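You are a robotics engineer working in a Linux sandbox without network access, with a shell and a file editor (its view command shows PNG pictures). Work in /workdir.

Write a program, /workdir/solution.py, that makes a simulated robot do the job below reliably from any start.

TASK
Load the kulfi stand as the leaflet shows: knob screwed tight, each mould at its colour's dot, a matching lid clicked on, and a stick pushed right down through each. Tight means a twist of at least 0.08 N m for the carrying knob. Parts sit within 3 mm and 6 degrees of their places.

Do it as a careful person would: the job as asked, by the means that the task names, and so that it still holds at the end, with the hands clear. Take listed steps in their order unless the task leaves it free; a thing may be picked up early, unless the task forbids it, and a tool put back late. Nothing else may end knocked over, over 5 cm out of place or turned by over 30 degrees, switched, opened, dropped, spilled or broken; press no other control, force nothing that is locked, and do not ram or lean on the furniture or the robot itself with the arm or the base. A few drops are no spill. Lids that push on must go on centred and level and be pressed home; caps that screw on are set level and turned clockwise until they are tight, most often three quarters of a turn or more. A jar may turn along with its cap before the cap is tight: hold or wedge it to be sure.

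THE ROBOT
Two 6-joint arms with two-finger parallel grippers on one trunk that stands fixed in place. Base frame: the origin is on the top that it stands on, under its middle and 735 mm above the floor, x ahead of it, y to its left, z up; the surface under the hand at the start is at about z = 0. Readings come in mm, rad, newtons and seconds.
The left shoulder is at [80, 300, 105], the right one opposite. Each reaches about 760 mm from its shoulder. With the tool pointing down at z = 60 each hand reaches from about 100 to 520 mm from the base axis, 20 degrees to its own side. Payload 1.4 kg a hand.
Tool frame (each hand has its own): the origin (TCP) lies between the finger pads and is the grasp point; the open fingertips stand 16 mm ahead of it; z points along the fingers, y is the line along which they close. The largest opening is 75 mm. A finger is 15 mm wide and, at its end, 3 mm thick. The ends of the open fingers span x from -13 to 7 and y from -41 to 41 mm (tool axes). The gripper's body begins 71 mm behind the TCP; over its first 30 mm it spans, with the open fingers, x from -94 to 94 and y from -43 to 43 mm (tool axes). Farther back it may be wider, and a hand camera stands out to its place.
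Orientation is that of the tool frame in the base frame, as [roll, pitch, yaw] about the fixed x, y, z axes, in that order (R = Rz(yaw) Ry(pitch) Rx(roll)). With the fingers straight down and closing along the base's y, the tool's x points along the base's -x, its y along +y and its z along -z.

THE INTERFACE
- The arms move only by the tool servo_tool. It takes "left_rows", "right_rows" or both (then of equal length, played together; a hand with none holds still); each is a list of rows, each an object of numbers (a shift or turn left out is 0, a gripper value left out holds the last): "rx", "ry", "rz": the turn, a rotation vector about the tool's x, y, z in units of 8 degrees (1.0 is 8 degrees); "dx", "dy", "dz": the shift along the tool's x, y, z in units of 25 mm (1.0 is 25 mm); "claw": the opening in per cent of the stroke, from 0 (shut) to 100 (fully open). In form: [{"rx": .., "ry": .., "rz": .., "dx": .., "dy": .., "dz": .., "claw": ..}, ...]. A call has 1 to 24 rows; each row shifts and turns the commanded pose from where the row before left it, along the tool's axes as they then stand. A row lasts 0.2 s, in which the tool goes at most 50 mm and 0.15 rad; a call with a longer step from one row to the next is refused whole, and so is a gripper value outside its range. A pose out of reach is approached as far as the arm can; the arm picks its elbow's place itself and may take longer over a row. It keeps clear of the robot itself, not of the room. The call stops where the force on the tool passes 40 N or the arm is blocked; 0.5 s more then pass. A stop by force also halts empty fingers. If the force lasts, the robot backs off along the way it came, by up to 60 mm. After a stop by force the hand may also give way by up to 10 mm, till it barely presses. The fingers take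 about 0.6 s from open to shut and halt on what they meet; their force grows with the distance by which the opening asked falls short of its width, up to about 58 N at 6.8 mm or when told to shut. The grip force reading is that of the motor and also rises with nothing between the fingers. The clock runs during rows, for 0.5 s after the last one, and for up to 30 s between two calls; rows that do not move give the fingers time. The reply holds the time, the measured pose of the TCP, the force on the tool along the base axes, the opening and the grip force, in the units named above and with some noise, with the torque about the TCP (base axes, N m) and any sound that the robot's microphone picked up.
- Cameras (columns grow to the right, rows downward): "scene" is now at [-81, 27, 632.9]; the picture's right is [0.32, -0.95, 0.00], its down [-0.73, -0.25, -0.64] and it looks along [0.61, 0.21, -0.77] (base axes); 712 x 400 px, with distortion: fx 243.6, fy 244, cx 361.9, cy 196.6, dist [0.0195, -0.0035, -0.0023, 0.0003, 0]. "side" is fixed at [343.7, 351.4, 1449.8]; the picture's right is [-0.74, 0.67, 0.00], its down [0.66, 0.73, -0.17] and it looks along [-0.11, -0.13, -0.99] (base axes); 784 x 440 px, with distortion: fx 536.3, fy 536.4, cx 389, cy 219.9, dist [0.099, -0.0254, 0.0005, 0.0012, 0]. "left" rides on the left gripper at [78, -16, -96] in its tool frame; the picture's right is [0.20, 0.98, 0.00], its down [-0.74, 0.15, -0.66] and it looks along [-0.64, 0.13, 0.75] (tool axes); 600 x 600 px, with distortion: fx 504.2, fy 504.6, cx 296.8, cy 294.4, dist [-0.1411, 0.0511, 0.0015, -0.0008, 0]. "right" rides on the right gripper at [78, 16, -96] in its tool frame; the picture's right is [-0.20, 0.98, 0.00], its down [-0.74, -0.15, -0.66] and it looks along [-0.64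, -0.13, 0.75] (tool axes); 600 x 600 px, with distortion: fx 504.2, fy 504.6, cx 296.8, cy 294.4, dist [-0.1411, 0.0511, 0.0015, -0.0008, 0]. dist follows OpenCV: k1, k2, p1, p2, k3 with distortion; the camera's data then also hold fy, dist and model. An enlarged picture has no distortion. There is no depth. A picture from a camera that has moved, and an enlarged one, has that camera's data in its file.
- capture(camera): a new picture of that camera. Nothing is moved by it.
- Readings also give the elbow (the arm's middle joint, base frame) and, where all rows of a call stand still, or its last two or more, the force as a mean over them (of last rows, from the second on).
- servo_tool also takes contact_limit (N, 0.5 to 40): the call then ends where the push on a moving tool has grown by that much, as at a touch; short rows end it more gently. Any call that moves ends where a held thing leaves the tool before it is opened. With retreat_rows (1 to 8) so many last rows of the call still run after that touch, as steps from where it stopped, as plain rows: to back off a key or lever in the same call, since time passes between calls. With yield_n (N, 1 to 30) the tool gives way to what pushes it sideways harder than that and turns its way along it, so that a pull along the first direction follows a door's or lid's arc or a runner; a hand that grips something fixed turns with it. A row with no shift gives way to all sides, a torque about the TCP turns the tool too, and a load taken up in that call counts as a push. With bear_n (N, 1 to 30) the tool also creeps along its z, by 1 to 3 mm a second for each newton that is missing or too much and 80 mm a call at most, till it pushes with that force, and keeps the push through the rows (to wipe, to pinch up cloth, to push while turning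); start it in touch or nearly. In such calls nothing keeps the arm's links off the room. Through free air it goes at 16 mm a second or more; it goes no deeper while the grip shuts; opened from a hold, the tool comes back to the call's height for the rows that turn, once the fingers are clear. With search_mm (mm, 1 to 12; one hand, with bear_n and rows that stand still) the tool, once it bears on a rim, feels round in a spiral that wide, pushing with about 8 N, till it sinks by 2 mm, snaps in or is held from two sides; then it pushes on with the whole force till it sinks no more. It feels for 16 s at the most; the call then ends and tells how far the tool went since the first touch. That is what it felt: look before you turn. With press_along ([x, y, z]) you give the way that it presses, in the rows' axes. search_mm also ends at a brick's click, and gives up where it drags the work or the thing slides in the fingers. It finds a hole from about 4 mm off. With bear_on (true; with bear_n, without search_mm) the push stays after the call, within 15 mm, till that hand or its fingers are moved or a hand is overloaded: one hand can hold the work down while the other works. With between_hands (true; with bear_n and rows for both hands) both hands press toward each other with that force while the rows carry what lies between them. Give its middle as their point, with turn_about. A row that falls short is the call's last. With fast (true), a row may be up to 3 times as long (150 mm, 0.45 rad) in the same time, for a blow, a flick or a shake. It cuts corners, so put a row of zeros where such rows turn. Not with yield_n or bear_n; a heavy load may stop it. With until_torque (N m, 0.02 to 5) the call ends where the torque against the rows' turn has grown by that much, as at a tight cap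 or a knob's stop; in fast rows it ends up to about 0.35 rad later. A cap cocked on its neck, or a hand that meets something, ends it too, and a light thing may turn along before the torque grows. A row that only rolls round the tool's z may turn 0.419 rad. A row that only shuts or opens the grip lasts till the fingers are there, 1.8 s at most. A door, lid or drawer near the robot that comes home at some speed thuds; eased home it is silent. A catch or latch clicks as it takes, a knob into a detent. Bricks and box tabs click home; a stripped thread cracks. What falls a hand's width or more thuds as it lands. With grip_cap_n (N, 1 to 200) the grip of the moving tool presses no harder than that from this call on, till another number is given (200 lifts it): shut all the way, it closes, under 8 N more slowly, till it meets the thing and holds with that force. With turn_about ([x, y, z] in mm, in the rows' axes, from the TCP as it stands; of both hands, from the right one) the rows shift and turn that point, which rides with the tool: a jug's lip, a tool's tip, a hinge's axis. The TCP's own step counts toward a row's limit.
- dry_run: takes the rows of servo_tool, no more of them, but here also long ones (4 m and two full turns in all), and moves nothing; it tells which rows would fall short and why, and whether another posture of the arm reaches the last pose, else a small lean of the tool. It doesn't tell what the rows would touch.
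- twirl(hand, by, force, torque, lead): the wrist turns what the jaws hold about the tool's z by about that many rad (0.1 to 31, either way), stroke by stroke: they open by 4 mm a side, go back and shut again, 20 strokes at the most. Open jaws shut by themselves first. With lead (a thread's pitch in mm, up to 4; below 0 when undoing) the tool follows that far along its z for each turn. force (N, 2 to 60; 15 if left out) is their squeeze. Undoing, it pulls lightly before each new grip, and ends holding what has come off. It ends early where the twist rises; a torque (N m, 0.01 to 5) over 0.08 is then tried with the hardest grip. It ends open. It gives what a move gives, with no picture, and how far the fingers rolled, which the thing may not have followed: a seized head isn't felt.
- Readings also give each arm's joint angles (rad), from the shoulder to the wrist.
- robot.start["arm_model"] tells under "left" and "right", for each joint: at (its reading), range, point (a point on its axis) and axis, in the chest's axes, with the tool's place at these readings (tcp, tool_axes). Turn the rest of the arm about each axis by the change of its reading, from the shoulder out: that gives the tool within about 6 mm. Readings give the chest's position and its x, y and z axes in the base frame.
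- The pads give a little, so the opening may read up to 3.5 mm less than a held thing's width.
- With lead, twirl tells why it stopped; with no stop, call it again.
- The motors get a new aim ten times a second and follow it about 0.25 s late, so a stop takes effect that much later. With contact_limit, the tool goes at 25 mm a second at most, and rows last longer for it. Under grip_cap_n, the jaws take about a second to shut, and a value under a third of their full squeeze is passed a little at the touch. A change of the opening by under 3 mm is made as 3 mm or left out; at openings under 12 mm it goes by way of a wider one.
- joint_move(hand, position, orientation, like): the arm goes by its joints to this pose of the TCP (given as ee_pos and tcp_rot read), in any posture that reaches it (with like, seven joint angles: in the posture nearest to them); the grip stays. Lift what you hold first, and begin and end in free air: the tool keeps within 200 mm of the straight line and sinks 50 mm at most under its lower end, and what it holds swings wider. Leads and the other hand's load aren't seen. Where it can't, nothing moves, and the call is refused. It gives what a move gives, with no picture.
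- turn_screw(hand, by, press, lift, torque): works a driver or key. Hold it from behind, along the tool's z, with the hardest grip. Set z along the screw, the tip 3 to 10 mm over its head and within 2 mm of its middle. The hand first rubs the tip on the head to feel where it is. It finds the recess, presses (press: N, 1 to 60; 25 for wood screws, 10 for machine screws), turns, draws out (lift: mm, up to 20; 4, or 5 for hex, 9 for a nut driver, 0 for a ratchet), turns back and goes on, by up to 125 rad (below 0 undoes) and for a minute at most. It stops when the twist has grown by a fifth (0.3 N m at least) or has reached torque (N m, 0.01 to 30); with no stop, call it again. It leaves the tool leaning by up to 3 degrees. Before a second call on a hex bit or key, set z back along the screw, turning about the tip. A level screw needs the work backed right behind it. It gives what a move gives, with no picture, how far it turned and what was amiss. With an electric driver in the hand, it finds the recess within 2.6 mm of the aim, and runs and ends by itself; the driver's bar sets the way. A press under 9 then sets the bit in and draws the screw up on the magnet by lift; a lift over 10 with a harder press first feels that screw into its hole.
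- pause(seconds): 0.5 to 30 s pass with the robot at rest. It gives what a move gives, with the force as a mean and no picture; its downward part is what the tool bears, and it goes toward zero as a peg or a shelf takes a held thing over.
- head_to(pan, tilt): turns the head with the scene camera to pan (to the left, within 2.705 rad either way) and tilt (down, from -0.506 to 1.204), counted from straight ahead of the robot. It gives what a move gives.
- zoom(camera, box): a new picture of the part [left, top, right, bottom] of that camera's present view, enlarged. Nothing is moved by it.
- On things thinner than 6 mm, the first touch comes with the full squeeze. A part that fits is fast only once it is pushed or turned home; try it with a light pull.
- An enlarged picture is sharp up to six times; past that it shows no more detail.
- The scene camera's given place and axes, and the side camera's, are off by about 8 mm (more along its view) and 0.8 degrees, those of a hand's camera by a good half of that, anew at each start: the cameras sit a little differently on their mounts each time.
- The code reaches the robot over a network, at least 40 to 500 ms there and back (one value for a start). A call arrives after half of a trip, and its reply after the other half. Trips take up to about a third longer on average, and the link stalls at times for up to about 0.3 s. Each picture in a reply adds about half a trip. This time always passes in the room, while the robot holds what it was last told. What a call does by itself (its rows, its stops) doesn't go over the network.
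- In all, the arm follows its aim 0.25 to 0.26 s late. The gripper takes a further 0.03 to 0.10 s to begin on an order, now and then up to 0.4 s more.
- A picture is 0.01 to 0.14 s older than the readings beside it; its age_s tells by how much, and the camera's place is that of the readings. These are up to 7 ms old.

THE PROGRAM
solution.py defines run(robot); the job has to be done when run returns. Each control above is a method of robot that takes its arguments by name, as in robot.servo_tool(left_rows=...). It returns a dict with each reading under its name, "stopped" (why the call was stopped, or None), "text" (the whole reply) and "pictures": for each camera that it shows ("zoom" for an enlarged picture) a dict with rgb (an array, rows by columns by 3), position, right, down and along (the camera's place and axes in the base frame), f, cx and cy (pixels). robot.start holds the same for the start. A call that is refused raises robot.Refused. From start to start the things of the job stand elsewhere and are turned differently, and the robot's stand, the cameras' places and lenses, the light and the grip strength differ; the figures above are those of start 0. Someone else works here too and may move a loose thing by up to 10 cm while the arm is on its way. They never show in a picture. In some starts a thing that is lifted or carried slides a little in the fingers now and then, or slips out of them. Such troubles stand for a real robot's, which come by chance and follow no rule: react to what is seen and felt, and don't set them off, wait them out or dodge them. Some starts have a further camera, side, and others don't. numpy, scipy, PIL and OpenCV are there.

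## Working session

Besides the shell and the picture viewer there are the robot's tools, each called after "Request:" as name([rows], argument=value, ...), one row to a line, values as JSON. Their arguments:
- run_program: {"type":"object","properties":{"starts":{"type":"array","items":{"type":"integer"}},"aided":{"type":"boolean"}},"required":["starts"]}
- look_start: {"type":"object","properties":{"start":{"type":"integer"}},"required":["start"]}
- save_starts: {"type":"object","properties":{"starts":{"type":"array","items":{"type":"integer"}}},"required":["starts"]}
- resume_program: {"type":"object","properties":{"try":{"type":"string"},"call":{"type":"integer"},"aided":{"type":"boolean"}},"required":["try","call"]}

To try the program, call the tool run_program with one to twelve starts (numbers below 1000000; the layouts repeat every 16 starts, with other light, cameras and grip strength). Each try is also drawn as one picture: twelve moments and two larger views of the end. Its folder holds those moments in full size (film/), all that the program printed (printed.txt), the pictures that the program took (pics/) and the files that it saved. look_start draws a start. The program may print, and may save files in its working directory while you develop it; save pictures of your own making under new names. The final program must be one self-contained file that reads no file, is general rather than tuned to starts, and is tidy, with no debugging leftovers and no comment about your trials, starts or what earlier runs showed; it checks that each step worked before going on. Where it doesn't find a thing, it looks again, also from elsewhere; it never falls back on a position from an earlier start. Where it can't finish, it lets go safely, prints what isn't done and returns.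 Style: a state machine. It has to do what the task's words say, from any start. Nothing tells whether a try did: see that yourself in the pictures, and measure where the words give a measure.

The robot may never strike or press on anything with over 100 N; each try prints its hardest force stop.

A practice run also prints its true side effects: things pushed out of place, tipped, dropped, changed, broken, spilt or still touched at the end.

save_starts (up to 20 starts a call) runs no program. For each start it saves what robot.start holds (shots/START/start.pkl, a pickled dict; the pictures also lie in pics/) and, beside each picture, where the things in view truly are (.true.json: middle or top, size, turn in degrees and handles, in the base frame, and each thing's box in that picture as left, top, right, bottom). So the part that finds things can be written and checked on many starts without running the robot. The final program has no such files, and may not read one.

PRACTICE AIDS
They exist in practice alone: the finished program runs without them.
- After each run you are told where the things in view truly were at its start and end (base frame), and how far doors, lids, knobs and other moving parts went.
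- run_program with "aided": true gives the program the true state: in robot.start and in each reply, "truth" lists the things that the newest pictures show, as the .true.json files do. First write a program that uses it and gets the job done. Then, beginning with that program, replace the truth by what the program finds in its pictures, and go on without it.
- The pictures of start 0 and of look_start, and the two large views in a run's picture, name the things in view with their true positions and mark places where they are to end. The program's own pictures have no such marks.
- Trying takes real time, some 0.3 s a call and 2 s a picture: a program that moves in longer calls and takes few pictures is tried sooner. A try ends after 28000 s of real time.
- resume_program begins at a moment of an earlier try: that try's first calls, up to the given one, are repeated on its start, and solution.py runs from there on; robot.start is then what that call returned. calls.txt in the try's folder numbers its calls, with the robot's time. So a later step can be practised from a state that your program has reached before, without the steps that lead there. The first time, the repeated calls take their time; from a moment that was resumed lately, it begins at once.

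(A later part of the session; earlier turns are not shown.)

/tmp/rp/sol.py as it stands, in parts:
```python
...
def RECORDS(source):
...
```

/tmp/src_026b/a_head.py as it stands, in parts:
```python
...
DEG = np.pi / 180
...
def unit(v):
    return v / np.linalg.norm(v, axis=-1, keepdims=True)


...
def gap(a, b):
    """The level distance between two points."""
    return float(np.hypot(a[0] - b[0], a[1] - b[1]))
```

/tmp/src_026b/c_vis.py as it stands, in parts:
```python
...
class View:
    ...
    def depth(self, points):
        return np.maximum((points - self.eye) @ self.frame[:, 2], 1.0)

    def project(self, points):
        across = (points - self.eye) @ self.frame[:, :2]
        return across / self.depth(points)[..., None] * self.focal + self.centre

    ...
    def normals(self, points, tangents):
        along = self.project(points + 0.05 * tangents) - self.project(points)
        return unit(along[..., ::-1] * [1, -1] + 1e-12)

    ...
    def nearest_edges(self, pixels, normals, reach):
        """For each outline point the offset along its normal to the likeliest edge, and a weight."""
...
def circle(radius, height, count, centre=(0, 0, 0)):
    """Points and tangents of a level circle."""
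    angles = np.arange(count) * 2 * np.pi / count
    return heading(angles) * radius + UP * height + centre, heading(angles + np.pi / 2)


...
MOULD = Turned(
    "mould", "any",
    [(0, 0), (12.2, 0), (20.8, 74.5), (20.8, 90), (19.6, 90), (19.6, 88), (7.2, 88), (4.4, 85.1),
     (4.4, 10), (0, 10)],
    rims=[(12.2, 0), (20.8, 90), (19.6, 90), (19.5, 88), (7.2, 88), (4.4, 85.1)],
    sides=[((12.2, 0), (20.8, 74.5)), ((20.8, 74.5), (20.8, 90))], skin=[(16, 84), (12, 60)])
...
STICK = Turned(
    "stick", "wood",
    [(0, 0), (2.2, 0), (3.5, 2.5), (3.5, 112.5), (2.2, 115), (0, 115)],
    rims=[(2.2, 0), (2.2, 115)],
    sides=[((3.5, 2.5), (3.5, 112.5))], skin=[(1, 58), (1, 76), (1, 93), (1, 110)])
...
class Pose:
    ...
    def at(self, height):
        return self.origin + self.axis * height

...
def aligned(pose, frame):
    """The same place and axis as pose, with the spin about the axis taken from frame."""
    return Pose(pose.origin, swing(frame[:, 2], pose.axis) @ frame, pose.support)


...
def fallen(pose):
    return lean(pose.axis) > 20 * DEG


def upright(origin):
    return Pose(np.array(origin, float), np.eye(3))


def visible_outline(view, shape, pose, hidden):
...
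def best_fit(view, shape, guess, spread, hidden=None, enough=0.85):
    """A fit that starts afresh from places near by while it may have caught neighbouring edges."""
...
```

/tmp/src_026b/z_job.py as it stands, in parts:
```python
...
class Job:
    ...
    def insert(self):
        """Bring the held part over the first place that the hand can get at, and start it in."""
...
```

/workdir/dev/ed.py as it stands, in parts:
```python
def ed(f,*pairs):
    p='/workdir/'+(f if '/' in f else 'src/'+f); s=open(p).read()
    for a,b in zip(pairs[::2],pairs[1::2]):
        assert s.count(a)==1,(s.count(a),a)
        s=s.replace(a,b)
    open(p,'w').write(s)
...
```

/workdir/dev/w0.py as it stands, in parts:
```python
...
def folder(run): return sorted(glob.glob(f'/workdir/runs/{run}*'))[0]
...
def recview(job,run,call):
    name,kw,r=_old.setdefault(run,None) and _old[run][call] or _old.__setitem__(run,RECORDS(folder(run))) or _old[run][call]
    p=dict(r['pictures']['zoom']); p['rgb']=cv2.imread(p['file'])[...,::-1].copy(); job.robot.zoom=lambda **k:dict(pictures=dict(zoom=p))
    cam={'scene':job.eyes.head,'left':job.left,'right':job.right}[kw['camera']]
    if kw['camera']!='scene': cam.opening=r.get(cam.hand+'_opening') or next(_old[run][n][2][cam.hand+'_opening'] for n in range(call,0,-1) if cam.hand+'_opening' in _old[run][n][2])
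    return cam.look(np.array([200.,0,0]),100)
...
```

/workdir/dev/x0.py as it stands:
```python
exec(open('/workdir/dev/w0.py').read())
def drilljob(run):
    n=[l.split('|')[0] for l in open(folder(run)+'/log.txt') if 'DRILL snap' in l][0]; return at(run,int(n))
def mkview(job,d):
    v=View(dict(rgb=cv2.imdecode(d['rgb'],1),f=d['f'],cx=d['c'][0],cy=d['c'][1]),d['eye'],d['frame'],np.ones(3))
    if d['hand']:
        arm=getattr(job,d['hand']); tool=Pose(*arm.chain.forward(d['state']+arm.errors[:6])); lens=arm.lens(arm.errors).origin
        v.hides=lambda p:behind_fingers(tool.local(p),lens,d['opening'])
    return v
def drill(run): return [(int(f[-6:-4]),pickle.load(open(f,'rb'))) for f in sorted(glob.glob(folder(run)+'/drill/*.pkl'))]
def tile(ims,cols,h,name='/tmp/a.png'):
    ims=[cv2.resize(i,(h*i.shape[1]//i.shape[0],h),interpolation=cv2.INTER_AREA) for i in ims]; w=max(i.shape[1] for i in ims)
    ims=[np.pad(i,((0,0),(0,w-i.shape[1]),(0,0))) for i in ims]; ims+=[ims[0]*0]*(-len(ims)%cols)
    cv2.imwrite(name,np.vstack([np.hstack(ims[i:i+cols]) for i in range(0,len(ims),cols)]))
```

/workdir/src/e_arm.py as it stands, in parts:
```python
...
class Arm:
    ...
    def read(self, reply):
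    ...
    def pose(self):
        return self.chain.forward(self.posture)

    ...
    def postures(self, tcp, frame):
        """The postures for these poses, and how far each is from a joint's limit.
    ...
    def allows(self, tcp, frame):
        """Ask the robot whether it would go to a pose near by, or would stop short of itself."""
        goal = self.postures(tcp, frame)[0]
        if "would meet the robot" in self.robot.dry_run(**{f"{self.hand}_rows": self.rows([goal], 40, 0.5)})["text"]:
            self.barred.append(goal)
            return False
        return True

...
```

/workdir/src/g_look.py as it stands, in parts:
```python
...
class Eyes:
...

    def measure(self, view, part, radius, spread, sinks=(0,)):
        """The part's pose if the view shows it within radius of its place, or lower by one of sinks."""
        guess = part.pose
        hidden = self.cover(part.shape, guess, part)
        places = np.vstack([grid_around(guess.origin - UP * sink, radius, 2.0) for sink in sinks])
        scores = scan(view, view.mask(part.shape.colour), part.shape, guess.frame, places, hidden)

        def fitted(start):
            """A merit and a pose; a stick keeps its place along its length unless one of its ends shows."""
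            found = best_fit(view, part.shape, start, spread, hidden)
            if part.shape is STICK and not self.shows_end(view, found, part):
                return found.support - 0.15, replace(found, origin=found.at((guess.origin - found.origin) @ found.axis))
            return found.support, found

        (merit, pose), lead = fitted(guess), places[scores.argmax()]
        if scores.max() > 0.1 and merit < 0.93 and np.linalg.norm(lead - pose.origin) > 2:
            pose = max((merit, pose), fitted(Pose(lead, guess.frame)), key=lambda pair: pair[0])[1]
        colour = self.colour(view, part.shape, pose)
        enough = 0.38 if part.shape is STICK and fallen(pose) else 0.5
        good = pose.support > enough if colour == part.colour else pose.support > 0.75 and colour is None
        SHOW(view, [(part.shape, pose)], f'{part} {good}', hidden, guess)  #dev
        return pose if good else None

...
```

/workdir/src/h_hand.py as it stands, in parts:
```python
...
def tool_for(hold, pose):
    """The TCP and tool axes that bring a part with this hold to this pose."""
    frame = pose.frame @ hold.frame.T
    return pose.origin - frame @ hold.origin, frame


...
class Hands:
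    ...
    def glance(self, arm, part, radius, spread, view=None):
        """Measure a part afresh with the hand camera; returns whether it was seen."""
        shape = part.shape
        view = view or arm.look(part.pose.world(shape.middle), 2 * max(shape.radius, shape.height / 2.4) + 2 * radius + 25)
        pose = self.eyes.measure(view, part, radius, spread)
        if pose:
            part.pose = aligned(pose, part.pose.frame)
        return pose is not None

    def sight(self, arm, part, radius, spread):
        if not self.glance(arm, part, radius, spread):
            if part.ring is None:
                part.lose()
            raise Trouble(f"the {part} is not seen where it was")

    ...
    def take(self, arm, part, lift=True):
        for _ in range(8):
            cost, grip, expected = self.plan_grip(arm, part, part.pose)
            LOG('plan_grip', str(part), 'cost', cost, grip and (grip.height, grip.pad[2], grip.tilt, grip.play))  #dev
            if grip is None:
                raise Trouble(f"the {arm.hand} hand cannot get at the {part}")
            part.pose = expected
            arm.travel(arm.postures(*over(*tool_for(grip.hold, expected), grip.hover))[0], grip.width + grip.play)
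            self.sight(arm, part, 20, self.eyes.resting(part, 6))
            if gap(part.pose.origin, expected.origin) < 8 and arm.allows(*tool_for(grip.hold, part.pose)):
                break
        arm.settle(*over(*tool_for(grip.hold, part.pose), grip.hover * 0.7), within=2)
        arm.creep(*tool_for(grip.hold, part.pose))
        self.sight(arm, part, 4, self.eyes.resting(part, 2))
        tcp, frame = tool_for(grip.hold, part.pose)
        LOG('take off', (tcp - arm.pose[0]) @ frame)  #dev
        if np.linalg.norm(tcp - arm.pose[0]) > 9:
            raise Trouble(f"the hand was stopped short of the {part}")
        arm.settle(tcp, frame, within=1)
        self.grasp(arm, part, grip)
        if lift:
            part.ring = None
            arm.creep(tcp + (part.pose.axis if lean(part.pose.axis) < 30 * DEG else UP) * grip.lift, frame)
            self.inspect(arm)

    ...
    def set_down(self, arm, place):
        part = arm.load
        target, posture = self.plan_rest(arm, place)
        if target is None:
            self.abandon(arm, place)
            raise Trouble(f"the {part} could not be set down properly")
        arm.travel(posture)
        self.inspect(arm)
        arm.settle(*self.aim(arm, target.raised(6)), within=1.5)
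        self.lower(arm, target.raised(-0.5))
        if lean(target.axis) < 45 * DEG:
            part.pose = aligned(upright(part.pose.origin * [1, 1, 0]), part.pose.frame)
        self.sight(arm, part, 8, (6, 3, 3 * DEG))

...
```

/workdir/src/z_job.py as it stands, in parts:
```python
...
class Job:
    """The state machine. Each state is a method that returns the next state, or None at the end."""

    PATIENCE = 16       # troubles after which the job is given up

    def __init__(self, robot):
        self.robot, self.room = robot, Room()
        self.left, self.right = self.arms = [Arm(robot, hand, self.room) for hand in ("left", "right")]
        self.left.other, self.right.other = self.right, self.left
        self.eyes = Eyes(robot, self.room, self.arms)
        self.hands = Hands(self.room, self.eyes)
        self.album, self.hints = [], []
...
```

```bash
cd /workdir && grep -E "^(45[5-9]|46[0-9])\|" runs/026_start32/log.txt | grep -vE "settle" | cut -c1-190 | head -60; grep -E "^(30[0-9]|34[5-9]|35[0-2])\|" runs/026_start33/log.txt | grep -vE "settle" | cut -c1-190 | head -70
```

```text
455|907 see orange mould True sup 0.83 [157.41  75.95   4.34] lean 0.61 d [-1.31  4.75  3.6 ]
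456|907    dry_r r 1  None F None T None o None None  every row is in reach
457|909    servo r 3  [160.9, 71.2, 111.8] F [0.2, -1.9, -0.7] T [0.0, 0.03, 0.01] o 57.4 0.0  
458|910    servo r 1  [162.2, 72.9, 111.7] F [1.0, 3.9, 4.1] T [-0.16, 0.14, 0.05] o 57.4 0.0  
459|912    servo r 7 {'contact_limit': 22} [162.2, 72.3, 83.0] F [-0.3, 0.5, 0.8] T [-0.08, 0.0, 0.01] o 57.4 0.1  
460|912 see orange mould True sup 0.81 [158.64  76.06   4.52] lean 0.64 d [1.28 0.13 0.18]
460|912 take off [-0.21 -0.88 -0.16]
461|915    servo r 1 {'grip_cap_n': 30} [161.5, 72.9, 82.8] F [0.2, 1.4, 2.1] T [-0.1, 0.03, 0.04] o 41.4 27.3  
462|918    servo r 12 {'contact_limit': 22} [163.8, 70.9, 126.0] F [-0.9, -2.2, -2.3] T [0.06, 0.03, -0.01] o 42.2 0.5  
462|918      truth mango kulfi mould (160.0, 72.0, 76.0) 0 
463|918      truth mango kulfi mould (156.0, 76.0, 46.0) 4 
463|918 see orange mould False sup 0.29 [153.58  69.41  38.69] lean 3.89 d [-4.65 -1.23 -8.82]
463|918 see orange mould False sup 0.2 [162.51  86.24  47.91] lean 9.59 d [ 1.04 -0.86 -0.6 ]
463|918 see orange mould False sup 0.29 [150.44  65.11  38.67] lean 7.41 d [-4.43  2.8  -9.73]
463|918 see orange mould False sup 0.22 [167.74 104.8   52.11] lean 22.24 d [ 1.95  2.64 -0.67]
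463|918 see orange mould False sup 0.24 [148.59  46.76  27.43] lean 22.72 d [  0.01   0.86 -25.79]
463|918 see orange mould False sup 0.25 [173.27 111.67  54.59] lean 31.1 d [ 2.53 -2.64 -4.53]
463|918 see orange mould False sup 0.5 [151.88  28.15  37.35] lean 38.65 d [ -1.75   1.02 -25.61]
463|918 see orange mould False sup 0.35 [167.61 141.96  74.07] lean 45.46 d [-2.43 11.89  2.99]
463|918 see orange mould False sup 0.29 [144.95  17.5   60.39] lean 42.98 d [-2.97 -1.28 -9.94]
463|918 TROUBLE the orange mould is not seen in the fingers
463|918 STATE recover rss 305 peak 340 cpu 87
464|922    pause r 0 {'seconds': 1.5} [164.5, 72.1, 130.3] F [-0.2, -1.2, -0.1] T [-0.02, -0.02, -0.05] o 0.0 0.2  
464|922      truth mango kulfi mould (156.0, 73.0, 45.0) 0 
464|922 TROUBLE the orange mould slipped out of the fingers
464|922 STATE recover rss 305 peak 340 cpu 87
465|923    servo r 12 {'contact_limit': 22} [163.4, 72.7, 130.6] F [-0.4, 0.6, 0.1] T [-0.01, 0.05, 0.03] o 0.0 0.2 stopped in row 1 (right hand): the held thing left the tool; the comma sto
466|926    servo r 12 {'contact_limit': 22} [163.7, 72.3, 186.5] F [-2.7, -9.5, -7.2] T [0.15, -0.01, 0.03] o 0.0 0.4  
467|931    servo r 21  [232.8, -422.8, 206.5] F [2.0, 1.8, 3.8] T [0.09, 0.11, -0.12] o 0.0 0.7  
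468|931 see stand sup 0.65 [ 280.31 -136.92   62.73] lean 0.48
468|931 STATE check rss 305 peak 340 cpu 87
469|935    servo r 11  [263.5, -132.1, 216.1] F [-1.4, -5.8, -5.0] T [0.16, -0.04, 0.1] o 74.9 0.1  
300|586    servo r 8 {'contact_limit': 22} [145.9, 90.2, 90.8] F [-2.4, -2.8, -1.3] T [0.01, -0.06, 0.03] o 57.8 0.2  
301|586 see pink mould True sup 0.76 [159.    77.08   5.71] lean 1.04 d [ 0.65 -0.13  0.34]
301|586 take off [ 0.25 -0.45 -0.1 ]
302|588    servo r 1 {'grip_cap_n': 30} [145.9, 90.4, 89.7] F [0.6, 1.4, 0.6] T [0.03, -0.01, -0.05] o 41.0 28.6  
303|591    servo r 12 {'contact_limit': 22} [146.9, 87.9, 134.6] F [-3.4, -7.8, -7.4] T [0.16, -0.06, -0.08] o 41.0 28.7  
303|591      truth rose kulfi mould (158.0, 72.0, 90.0) 1 
304|591 see pink mould True sup 0.72 [159.37  74.43  50.91] lean 1.07 d [0.46 1.02 1.17]
304|591 hold [-3.   -0.36 -0.89] [-19.48  -0.32 -53.88]
304|591 STATE insert rss 293 peak 342 cpu 60
305|594    servo r 5  [206.3, 54.6, 172.6] F [-2.3, -6.1, -4.0] T [0.0, 0.04, 0.09] o 0.0 4.2 stopped in row 5 (right hand): the held thing left the tool; the comma stopped in row 5 (right h
305|594      truth rose kulfi mould (237.0, 49.0, 16.0) 83 
306|596    pause r 0 {'seconds': 1.5} [206.9, 54.3, 172.5] F [0.7, -0.1, -0.3] T [-0.04, 0.06, 0.0] o 0.0 9.7  
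306|596 TROUBLE the pink mould slipped out of the fingers
306|596 STATE recover rss 293 peak 342 cpu 60
307|598    servo r 5 {'contact_limit': 22} [206.9, 53.3, 193.7] F [-2.8, -5.9, -5.8] T [0.09, -0.01, -0.05] o 0.0 10.0  
308|602    servo r 19  [244.9, -425.9, 210.5] F [-0.8, 3.8, -4.2] T [-0.07, -0.03, -0.08] o 0.0 9.8  
309|602 see stand sup 0.72 [ 282.49 -140.17   63.55] lean 0.57
309|602 STATE check rss 293 peak 342 cpu 60
345|668      truth rose kulfi mould (161.0, 67.0, 58.0) 2 
345|668 see pink mould True sup 0.88 [160.96  71.7   19.75] lean 1.39 d [0.21 1.13 1.19]
345|668 hold [-0.24  0.03  0.99] [-48.85  -0.53 -29.94]
346|670    servo r 3  [147.0, 78.0, 103.0] F [0.4, -0.1, 1.4] T [-0.08, 0.06, -0.01] o 40.4 26.8  
346|670      truth rose kulfi mould (160.0, 66.0, 47.0) 3 
347|671    servo r 1  [148.4, 79.8, 101.1] F [-0.9, -2.4, 1.3] T [-0.08, 0.05, -0.01] o 40.4 27.0  
347|671      truth rose kulfi mould (161.0, 67.0, 46.0) 3 
348|672    servo r 3 {'contact_limit': 22} [150.1, 84.1, 101.1] F [0.8, -0.1, 3.5] T [-0.13, 0.02, -0.03] o 40.4 26.6  
348|672      truth rose kulfi mould (163.0, 73.0, 45.0) 2 
349|673    servo r 4 {'contact_limit': 0.5} [150.6, 84.3, 101.6] F [-0.3, -0.2, -1.0] T [0.06, -0.01, -0.02] o 40.4 26.8 stopped in row 2 (right hand): the force on the tool changed by as mu
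350|674    servo r 1  [149.7, 82.0, 99.6] F [0.0, -0.2, -1.3] T [0.06, 0.01, -0.03] o 53.4 0.0  
350|674      truth rose kulfi mould (164.0, 71.0, 45.0) 0 
351|677    servo r 10 {'contact_limit': 22} [150.5, 80.9, 136.9] F [-3.6, -6.6, -4.4] T [0.11, -0.03, -0.05] o 53.4 0.1  
352|677 see pink mould False sup 0.24 [165.65  77.86   2.78] lean 2.14 d [ 1.87 -0.63  2.75]
352|677 TROUBLE the pink mould is not seen where it was
352|677 STATE recover rss 345 peak 451 cpu 77
```

```bash
cd /workdir && cat > /tmp/t.py <<'EOF'
exec(open('/workdir/dev/x0.py').read())
def snap_before(run,n): return max(int(os.path.basename(f)[:-4]) for f in glob.glob(folder(run)+'/snaps/*.pkl') if int(os.path.basename(f)[:-4])<n)
def sup(v,sh,po,hid):
    im=v.rgb[...,::-1].copy(); P,T=visible_outline(v,sh,po,hid)
    off,w=v.nearest_edges(v.project(P),v.normals(P,T),np.full(len(P),1.2)); ok=w*(np.abs(off)<np.maximum(1,0.3*v.focal/v.depth(P)))
    for u,o in zip(v.project(P),ok): cv2.circle(im,(int(u[0]*16),int(u[1]*16)),18,(255,0,0) if o>0.5 else (0,255,255),-1,cv2.LINE_AA,4)
    return im
ims=[]
for run,n,o in (('026_start33',352,[164,77,1]),('026_start40',521,[225.8,-175.6,66.37]),('026_start38',643,None)):
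    job=at(run,snap_before(run,n)); v=recview(job,run,n)
    if o:
        po=best_fit(v,MOULD,upright(o),(3,3,2*DEG)); print(po.support,po.origin); ims.append(sup(v,MOULD,po,None))
    else: ims.append(v.rgb[...,::-1])
tile(ims,3,600)
EOF
python3 /tmp/t.py;  grep -E "^(63[0-9]|64[0-9]|65[0-9]|66[0-9])\|" runs/026_start38/log.txt | grep -vE "settle|audit|register|mould True" | cut -c1-160 | head -70
```

```text
0.7948228748283588 [164.58  74.57   6.73]
0.5479960442249802 [ 225.72 -175.66   66.42]
630|1168    servo r 3 {'contact_limit': 22} [166.5, -153.7, 146.4] F [0.0, 2.1, 1.0] T [-0.02, 0.01, -0.03] o 40.0 26.1  
630|1168      truth rose kulfi mould (174.0, -171.0, 104.0) 0 
631|1168 hold [-2.83 -0.19 -1.28] [-19.53  -0.55 -53.86]
631|1168 centre 1 [ 1.15  0.1  39.98] 0.16
631|1168 STATE choose rss 337 peak 451 cpu 292
631|1168 STATE seat rss 337 peak 451 cpu 292
632|1170    servo r 7 {'contact_limit': 22} [165.5, -154.3, 120.8] F [0.5, 0.6, 1.2] T [-0.02, 0.01, -0.02] o 40.0 26.5  
632|1170      truth rose kulfi mould (174.0, -173.0, 78.0) 0 
633|1171    servo r 1  [165.5, -155.1, 118.8] F [-0.4, -1.3, -2.0] T [-0.03, 0.0, 0.02] o 40.0 26.2  
633|1171      truth rose kulfi mould (173.0, -173.0, 76.0) 0 
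634|1172    servo r 1  [165.8, -155.2, 118.7] F [-0.2, 0.3, 0.6] T [-0.05, 0.0, -0.05] o 40.0 26.3  
634|1172      truth rose kulfi mould (174.0, -173.0, 76.0) 1 
635|1172    servo r 1  [166.2, -154.3, 118.6] F [-2.1, -2.5, -4.7] T [0.11, -0.1, -0.14] o 40.0 25.5  
635|1172      truth rose kulfi mould (174.0, -172.0, 76.0) 1 
636|1174    servo r 4 {'contact_limit': 22} [166.5, -152.9, 105.7] F [-0.2, -0.3, 2.2] T [-0.15, 0.08, 0.0] o 40.0 25.2  
636|1174      truth rose kulfi mould (175.0, -171.0, 63.0) 0 
637|1175    servo r 1  [166.2, -152.7, 105.5] F [0.8, -0.6, 1.0] T [-0.04, 0.01, 0.04] o 52.8 0.0  
638|1177    servo r 9 {'contact_limit': 22} [165.8, -152.2, 142.3] F [-1.1, -1.5, -5.7] T [0.02, -0.1, -0.03] o 52.8 0.0  
638|1177 STATE verify rss 337 peak 451 cpu 292
639|1177 STATE choose rss 337 peak 451 cpu 292
639|1177 STATE fetch rss 337 peak 451 cpu 292
640|1179    servo r 4  [221.7, -198.3, 173.9] F [-2.0, 2.2, 0.3] T [-0.02, 0.02, -0.16] o 52.8 0.0  
641|1182    servo r 10  [250.1, -430.9, 211.8] F [-1.5, 2.1, -3.6] T [-0.05, -0.03, -0.08] o 52.8 0.0  
641|1182 plan_grip pink lid cost 77.36 (7.5, 12.5, 0, 14)
642|1184    servo l 7  [165.4, 336.4, 71.1] F [1.0, 3.0, 3.9] T [-0.06, 0.1, -0.09] o 63.2 0.0  
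642|1184      truth mould lid (199.0, 281.0, 21.0) 0 
643|1184      truth mould lid (206.0, 272.0, 21.0) 0 
643|1184 see pink lid False sup 0.0 [162.15 336.93  11.47] lean 0.7 d [ 0.33 -0.74 -0.24]
643|1184 TROUBLE the pink lid is not seen where it was
643|1184 STATE recover rss 337 peak 451 cpu 293
644|1188    servo l 21 {'contact_limit': 22} [166.8, 336.4, 162.4] F [-2.6, 0.9, -3.9] T [-0.04, 0.01, -0.07] o 63.2 0.1  
645|1190    servo l 6  [229.0, 417.6, 206.3] F [-1.0, -2.4, -2.2] T [-0.1, 0.04, 0.03] o 63.2 0.0  
646|1190 see stand sup 0.51 [ 227.66 -137.11   66.47] lean 0.22
646|1190 STATE check rss 337 peak 451 cpu 293
647|1194    servo r 12  [202.4, -118.4, 224.2] F [3.6, 2.1, 3.0] T [0.06, 0.02, 0.12] o 74.8 0.0  
649|1196    servo r 9  [191.6, -159.5, 226.6] F [-1.1, 4.3, 4.8] T [-0.12, 0.06, -0.11] o 74.8 0.1  
651|1199    servo r 9  [233.4, -151.1, 221.6] F [-2.3, 0.5, -1.8] T [-0.02, -0.06, -0.1] o 74.8 0.1  
652|1199 see pink lid False sup 0.19 [ 284.11 -112.9    98.18] lean 0.19 d [-4.48 -4.28 -0.28]
652|1199 see pink lid False sup 0.2 [ 290.93 -108.75   98.55] lean 0.05 d [ 2.32 -0.11  0.1 ]
652|1199 see pink lid False sup 0.21 [ 284.03 -113.02  101.99] lean 0.63 d [-4.54 -4.47 -0.46]
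652|1199 see pink lid False sup 0.15 [ 283.52 -108.8   102.19] lean 0.48 d [-5.08 -0.23 -0.27]
652|1199 see pink lid False sup 0.05 [ 290.01 -110.54  107.15] lean 0.34 d [ 1.44 -1.92  0.7 ]
652|1199 see pink lid False sup 0.19 [ 286.6  -106.68  105.89] lean 0.27 d [-2.    1.92 -0.57]
652|1199 see pink lid False sup 0.04 [ 289.44 -108.37  106.72] lean 0.19 d [0.83 0.24 0.27]
652|1199 see pink lid False sup 0.12 [ 290.1  -108.91  111.26] lean 0.22 d [ 1.5  -0.29  0.81]
652|1199 see pink lid False sup 0.09 [ 288.35 -108.19  110.49] lean 0.16 d [-0.26  0.43  0.04]
652|1199 see pink lid False sup 0.13 [ 290.59 -107.73  111.01] lean 0.32 d [1.99 0.87 0.56]
652|1199 see pink lid False sup 0.13 [ 287.76 -108.77  114.01] lean 0.34 d [-0.89 -0.16 -0.45]
652|1199 see pink lid False sup 0.05 [ 288.01 -108.14  114.27] lean 0.46 d [-0.61  0.44 -0.18]
652|1199 see pink lid False sup 0.07 [ 288.65 -109.2   114.21] lean 0.29 d [ 0.01 -0.58 -0.24]
652|1199 see pink lid False sup 0.11 [ 286.95 -108.3   117.28] lean 0.28 d [-1.65  0.3  -1.17]
652|1199 see pink lid False sup 0.08 [ 287.72 -109.56  117.37] lean 0.27 d [-0.9  -0.96 -1.08]
652|1199 see pink lid False sup 0.05 [ 288.08 -109.34  117.98] lean 0.23 d [-0.53 -0.73 -0.47]
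652|1199 see pink lid False sup 0.08 [ 289.92 -108.07  123.3 ] lean 0.25 d [1.33 0.54 0.84]
652|1199 see pink lid False sup 0.05 [ 288.65 -108.35  122.66] lean 0.26 d [0.04 0.26 0.21]
652|1199 see pink lid False sup 0.03 [ 288.6  -110.62  121.16] lean 0.38 d [-0.01 -2.03 -1.29]
652|1199 see pink lid False sup 0.08 [ 288.52 -109.12  126.38] lean 0.21 d [-0.08 -0.51 -0.08]
652|1199 see pink lid False sup 0.04 [ 289.42 -108.93  126.88] lean 0.3 d [ 0.82 -0.33  0.43]
652|1199 see pink lid False sup 0.01 [ 288.87 -108.45  126.59] lean 0.25 d [0.27 0.16 0.13]
652|1199 see green lid False sup 0.29 [224.66 -75.59  97.72] lean 0.22 d [-8.3  -1.23 -1.14]
652|1199 see green lid False sup 0.2 [231.45 -72.7   98.85] lean 0.31 d [-1.5   1.63 -0.01]
652|1199 see green lid False sup 0.16 [231.96 -72.4  102.51] lean 0.73 d [-1.07  1.84 -0.34]
652|1199 see green lid False sup 0.15 [234.94 -78.89 102.39] lean 0.15 d [ 1.95 -4.56 -0.46]
652|1199 see green lid False sup 0.15 [232.92 -75.2  102.22] lean 0.28 d [-0.07 -0.89 -0.63]
652|1199 see green lid False sup 0.21 [227.61 -72.33 106.32] lean 0.54 d [-5.4   1.94 -0.53]
652|1199 see green lid False sup 0.07 [231.84 -72.84 107.2 ] lean 0.24 d [-1.14  1.48  0.35]
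652|1199 see green lid False sup 0.08 [232.84 -74.73 106.57] lean 0.25 d [-0.15 -0.41 -0.28]
652|1199 see green lid False sup 0.09 [233.44 -74.21 111.  ] lean 0.31 d [0.46 0.09 0.14]
652|1199 see green lid False sup 0.07 [232.83 -72.47 111.73] lean 0.39 d [-0.12  1.85  0.87]
652|1199 see green lid False sup 0.06 [233.07 -74.21 110.97] lean 0.24 d [0.09 0.11 0.12]
```

View /tmp/a.png

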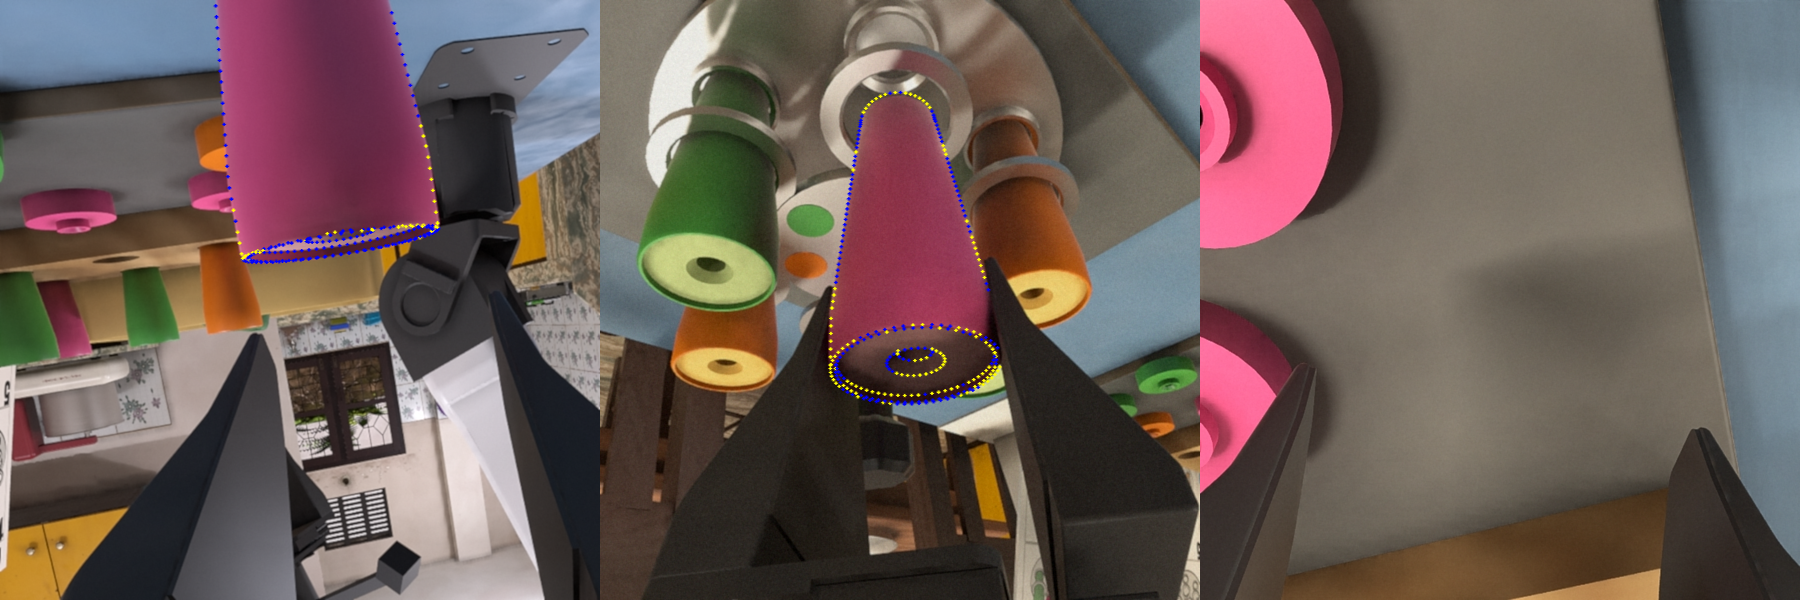

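```bash
cd /workdir && python3 - <<'EOF'
import sys; sys.path.insert(0,'dev')
from ed import *
ed('g_look.py','''    def measure(self, view, part, radius, spread, sinks=(0,)):
        """The part's pose if the view shows it within radius of its place, or lower by one of sinks."""
''','''    def measure(self, view, part, radius, spread, sinks=(0,)):
        """The part's pose if the view shows it within radius of its place, or lower by one of sinks."""
''','''        enough = 0.38 if part.shape is STICK and fallen(pose) else 0.5
''','''        faint = any(arm.load is part for arm in self.arms) or part.shape is STICK and fallen(pose)
        enough = 0.4 if faint else 0.5
''')
ed('h_hand.py','''        pose = self.eyes.measure(view, part, radius, spread)
        if pose:
            part.pose = aligned(pose, part.pose.frame)
''','''        pose = self.eyes.measure(view, part, radius, spread, (0, -5, 5) if spread[1] > 3 else (0,))
        if pose:
            part.pose = aligned(pose, part.pose.frame)
''','''aligned(upright(part.pose.origin * [1, 1, 0]), part.pose.frame)
        self.sight(arm, part, 8, (6, 3, 3 * DEG))''','''aligned(upright(part.pose.origin), part.pose.frame)
        self.sight(arm, part, 8, (6, 5, 3 * DEG))''',
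'''gap(part.pose.origin, expected.origin) < 8 and arm.allows(*tool_for(grip.hold, part.pose)):''','''gap(part.pose.origin, expected.origin) < 8 and arm.allows(*tool_for(grip.hold, part.pose)):''')
ed('e_arm.py','''        """Ask the robot whether it would go to a pose near by, or would stop short of itself."""
        goal = self.postures(tcp, frame)[0]
''','''        """Ask the robot whether it would go to a pose near by and a little beyond, or would stop short of itself."""
        goal = self.postures(tcp + 3 * unit(self.chain.base - tcp), frame)[0]
''')
ed('z_job.py','PATIENCE = 16','PATIENCE = 24')
EOF
grep -n "enough" src/g_look.py; for s in 32 33 35 37 38 40 41 42; do echo "$s snaps: $(grep -c 'heard:.*snap' runs/026_start$s/log.txt) pushes: $(grep 'after push [TF]' runs/026_start$s/log.txt | awk '{printf "%s ", $4}') other sounds: $(grep -o 'heard:.*' runs/026_start$s/log.txt | sort | uniq -c | tr '\n' ';' | cut -c1-200)"; grep stroke runs/026_start$s/log.txt | tail -3 | tr '\n' ' '; echo; done
```

```text
53:                whole = best_fit(view, Lines(lines.values(), point), guess, (2.5, 1.5, 0.05 * DEG, 0.4 * DEG), enough=0.6)
54:                moves = {thing: best_fit(view, piece, whole, (1, 0.4, (0.05 if thing is STAND else 0.3) * DEG, 0.1 * DEG), enough=0.6)
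140:        enough = 0.4 if faint else 0.5
141:        good = pose.support > enough if colour == part.colour else pose.support > 0.75 and colour is None
280:        """The part's pose as the view shows it, if enough of it is in view and near its place."""
296:        """Add the leads that are borne out from enough places; returns where others may lie."""
32 snaps: 6 pushes: True True True True True True  other sounds:       6 heard: snap;
199|454 stroke 166.3 166.75 207|474 stroke 75.46 166.74 208|476 stroke 1.32 99.42 
33 snaps: 6 pushes: True True True True True True  other sounds:       6 heard: snap;
203|432 stroke 165.59 165.9 210|451 stroke 79.45 166.35 211|453 stroke 1.78 95.97 
35 snaps: 6 pushes: True True True True True True  other sounds:       6 heard: snap;
210|447 stroke 164.87 165.45 219|470 stroke 84.95 164.89 220|471 stroke 2.18 90.84 
37 snaps: 6 pushes: True True True True True True  other sounds:       6 heard: snap;
201|384 stroke 164.38 165.37 208|403 stroke 77.61 165.2 209|404 stroke 1.03 97.19 
38 snaps: 6 pushes: True True True True True True  other sounds:       6 heard: snap;
326|737 stroke 162.49 163.31 334|762 stroke 138.52 163.51 335|763 stroke 0.41 43.83 
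40 snaps: 6 pushes: True True True True True True  other sounds:       6 heard: snap;
215|438 stroke 166.69 167.12 226|463 stroke 75.33 166.96 227|464 stroke 1.5 100.21 
41 snaps: 6 pushes: True True True True True True  other sounds:       6 heard: snap;
231|460 stroke 164.17 164.81 240|484 stroke 94.86 164.53 241|485 stroke 1.15 81.61 
42 snaps: 6 pushes: True True True True True True  other sounds:       6 heard: snap;
213|481 stroke 164.41 165.37 224|506 stroke 80.16 165.39 225|508 stroke 0.81 95.83 
```

```bash
cd /workdir && grep -E "STATE|stroke" runs/026_start38/log.txt | cut -c1-80 | head -30 | tr '\n' ';'; python3 - <<'EOF'
import sys; sys.argv=['x']
exec(open('/workdir/dev/x0.py').read())
ims=[]
for s in (32,35,37,38,41,42):
    run=f'026_start{s}'; n=[int(l.split('|')[0]) for l in open(folder(run)+'/log.txt') if 'see register' in l][-2]
    ims.append(cv2.imread(RECORDS(folder(run))[n][2]['pictures']['zoom']['file']))
tile(ims,3,520)
EOF
```

```text
0|0 STATE survey rss 106 peak 106 cpu 0;14|11 STATE calibrate rss 165 peak 182 cpu 7;35|50 STATE inventory rss 166 peak 186 cpu 10;77|108 STATE search rss 297 peak 331 cpu 66;184|455 STATE choose rss 336 peak 451 cpu 252;184|455 STATE fetch rss 336 peak 451 cpu 252;196|478 STATE insert rss 336 peak 451 cpu 253;211|489 STATE choose rss 336 peak 451 cpu 254;211|489 STATE screw rss 336 peak 451 cpu 254;212|494 stroke 97.01 97.5;221|512 stroke 159.21 159.7;231|531 stroke 161.67 162.32;241|548 stroke 161.49 162.41;252|568 stroke 161.39 162.12;259|584 stroke 162.04 162.34;268|600 stroke 162.35 163.0;276|617 stroke 162.29 162.86;287|636 stroke 162.4 162.99;296|660 stroke 162.45 162.95;306|686 stroke 161.67 162.8;314|710 stroke 162.8 162.96;326|737 stroke 162.49 163.31;334|762 stroke 138.52 163.51;335|763 stroke 0.41 43.83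;337|766 STATE verify rss 336 peak 451 cpu 256;338|766 STATE choose rss 336 peak 451 cpu 256;338|766 STATE fetch rss 336 peak 451 cpu 256;371|813 STATE insert rss 337 peak 451 cpu 259;380|822 STATE choose rss 337 peak 451 cpu 261;380|822 STATE seat rss 337 peak 451 cpu 261;
```

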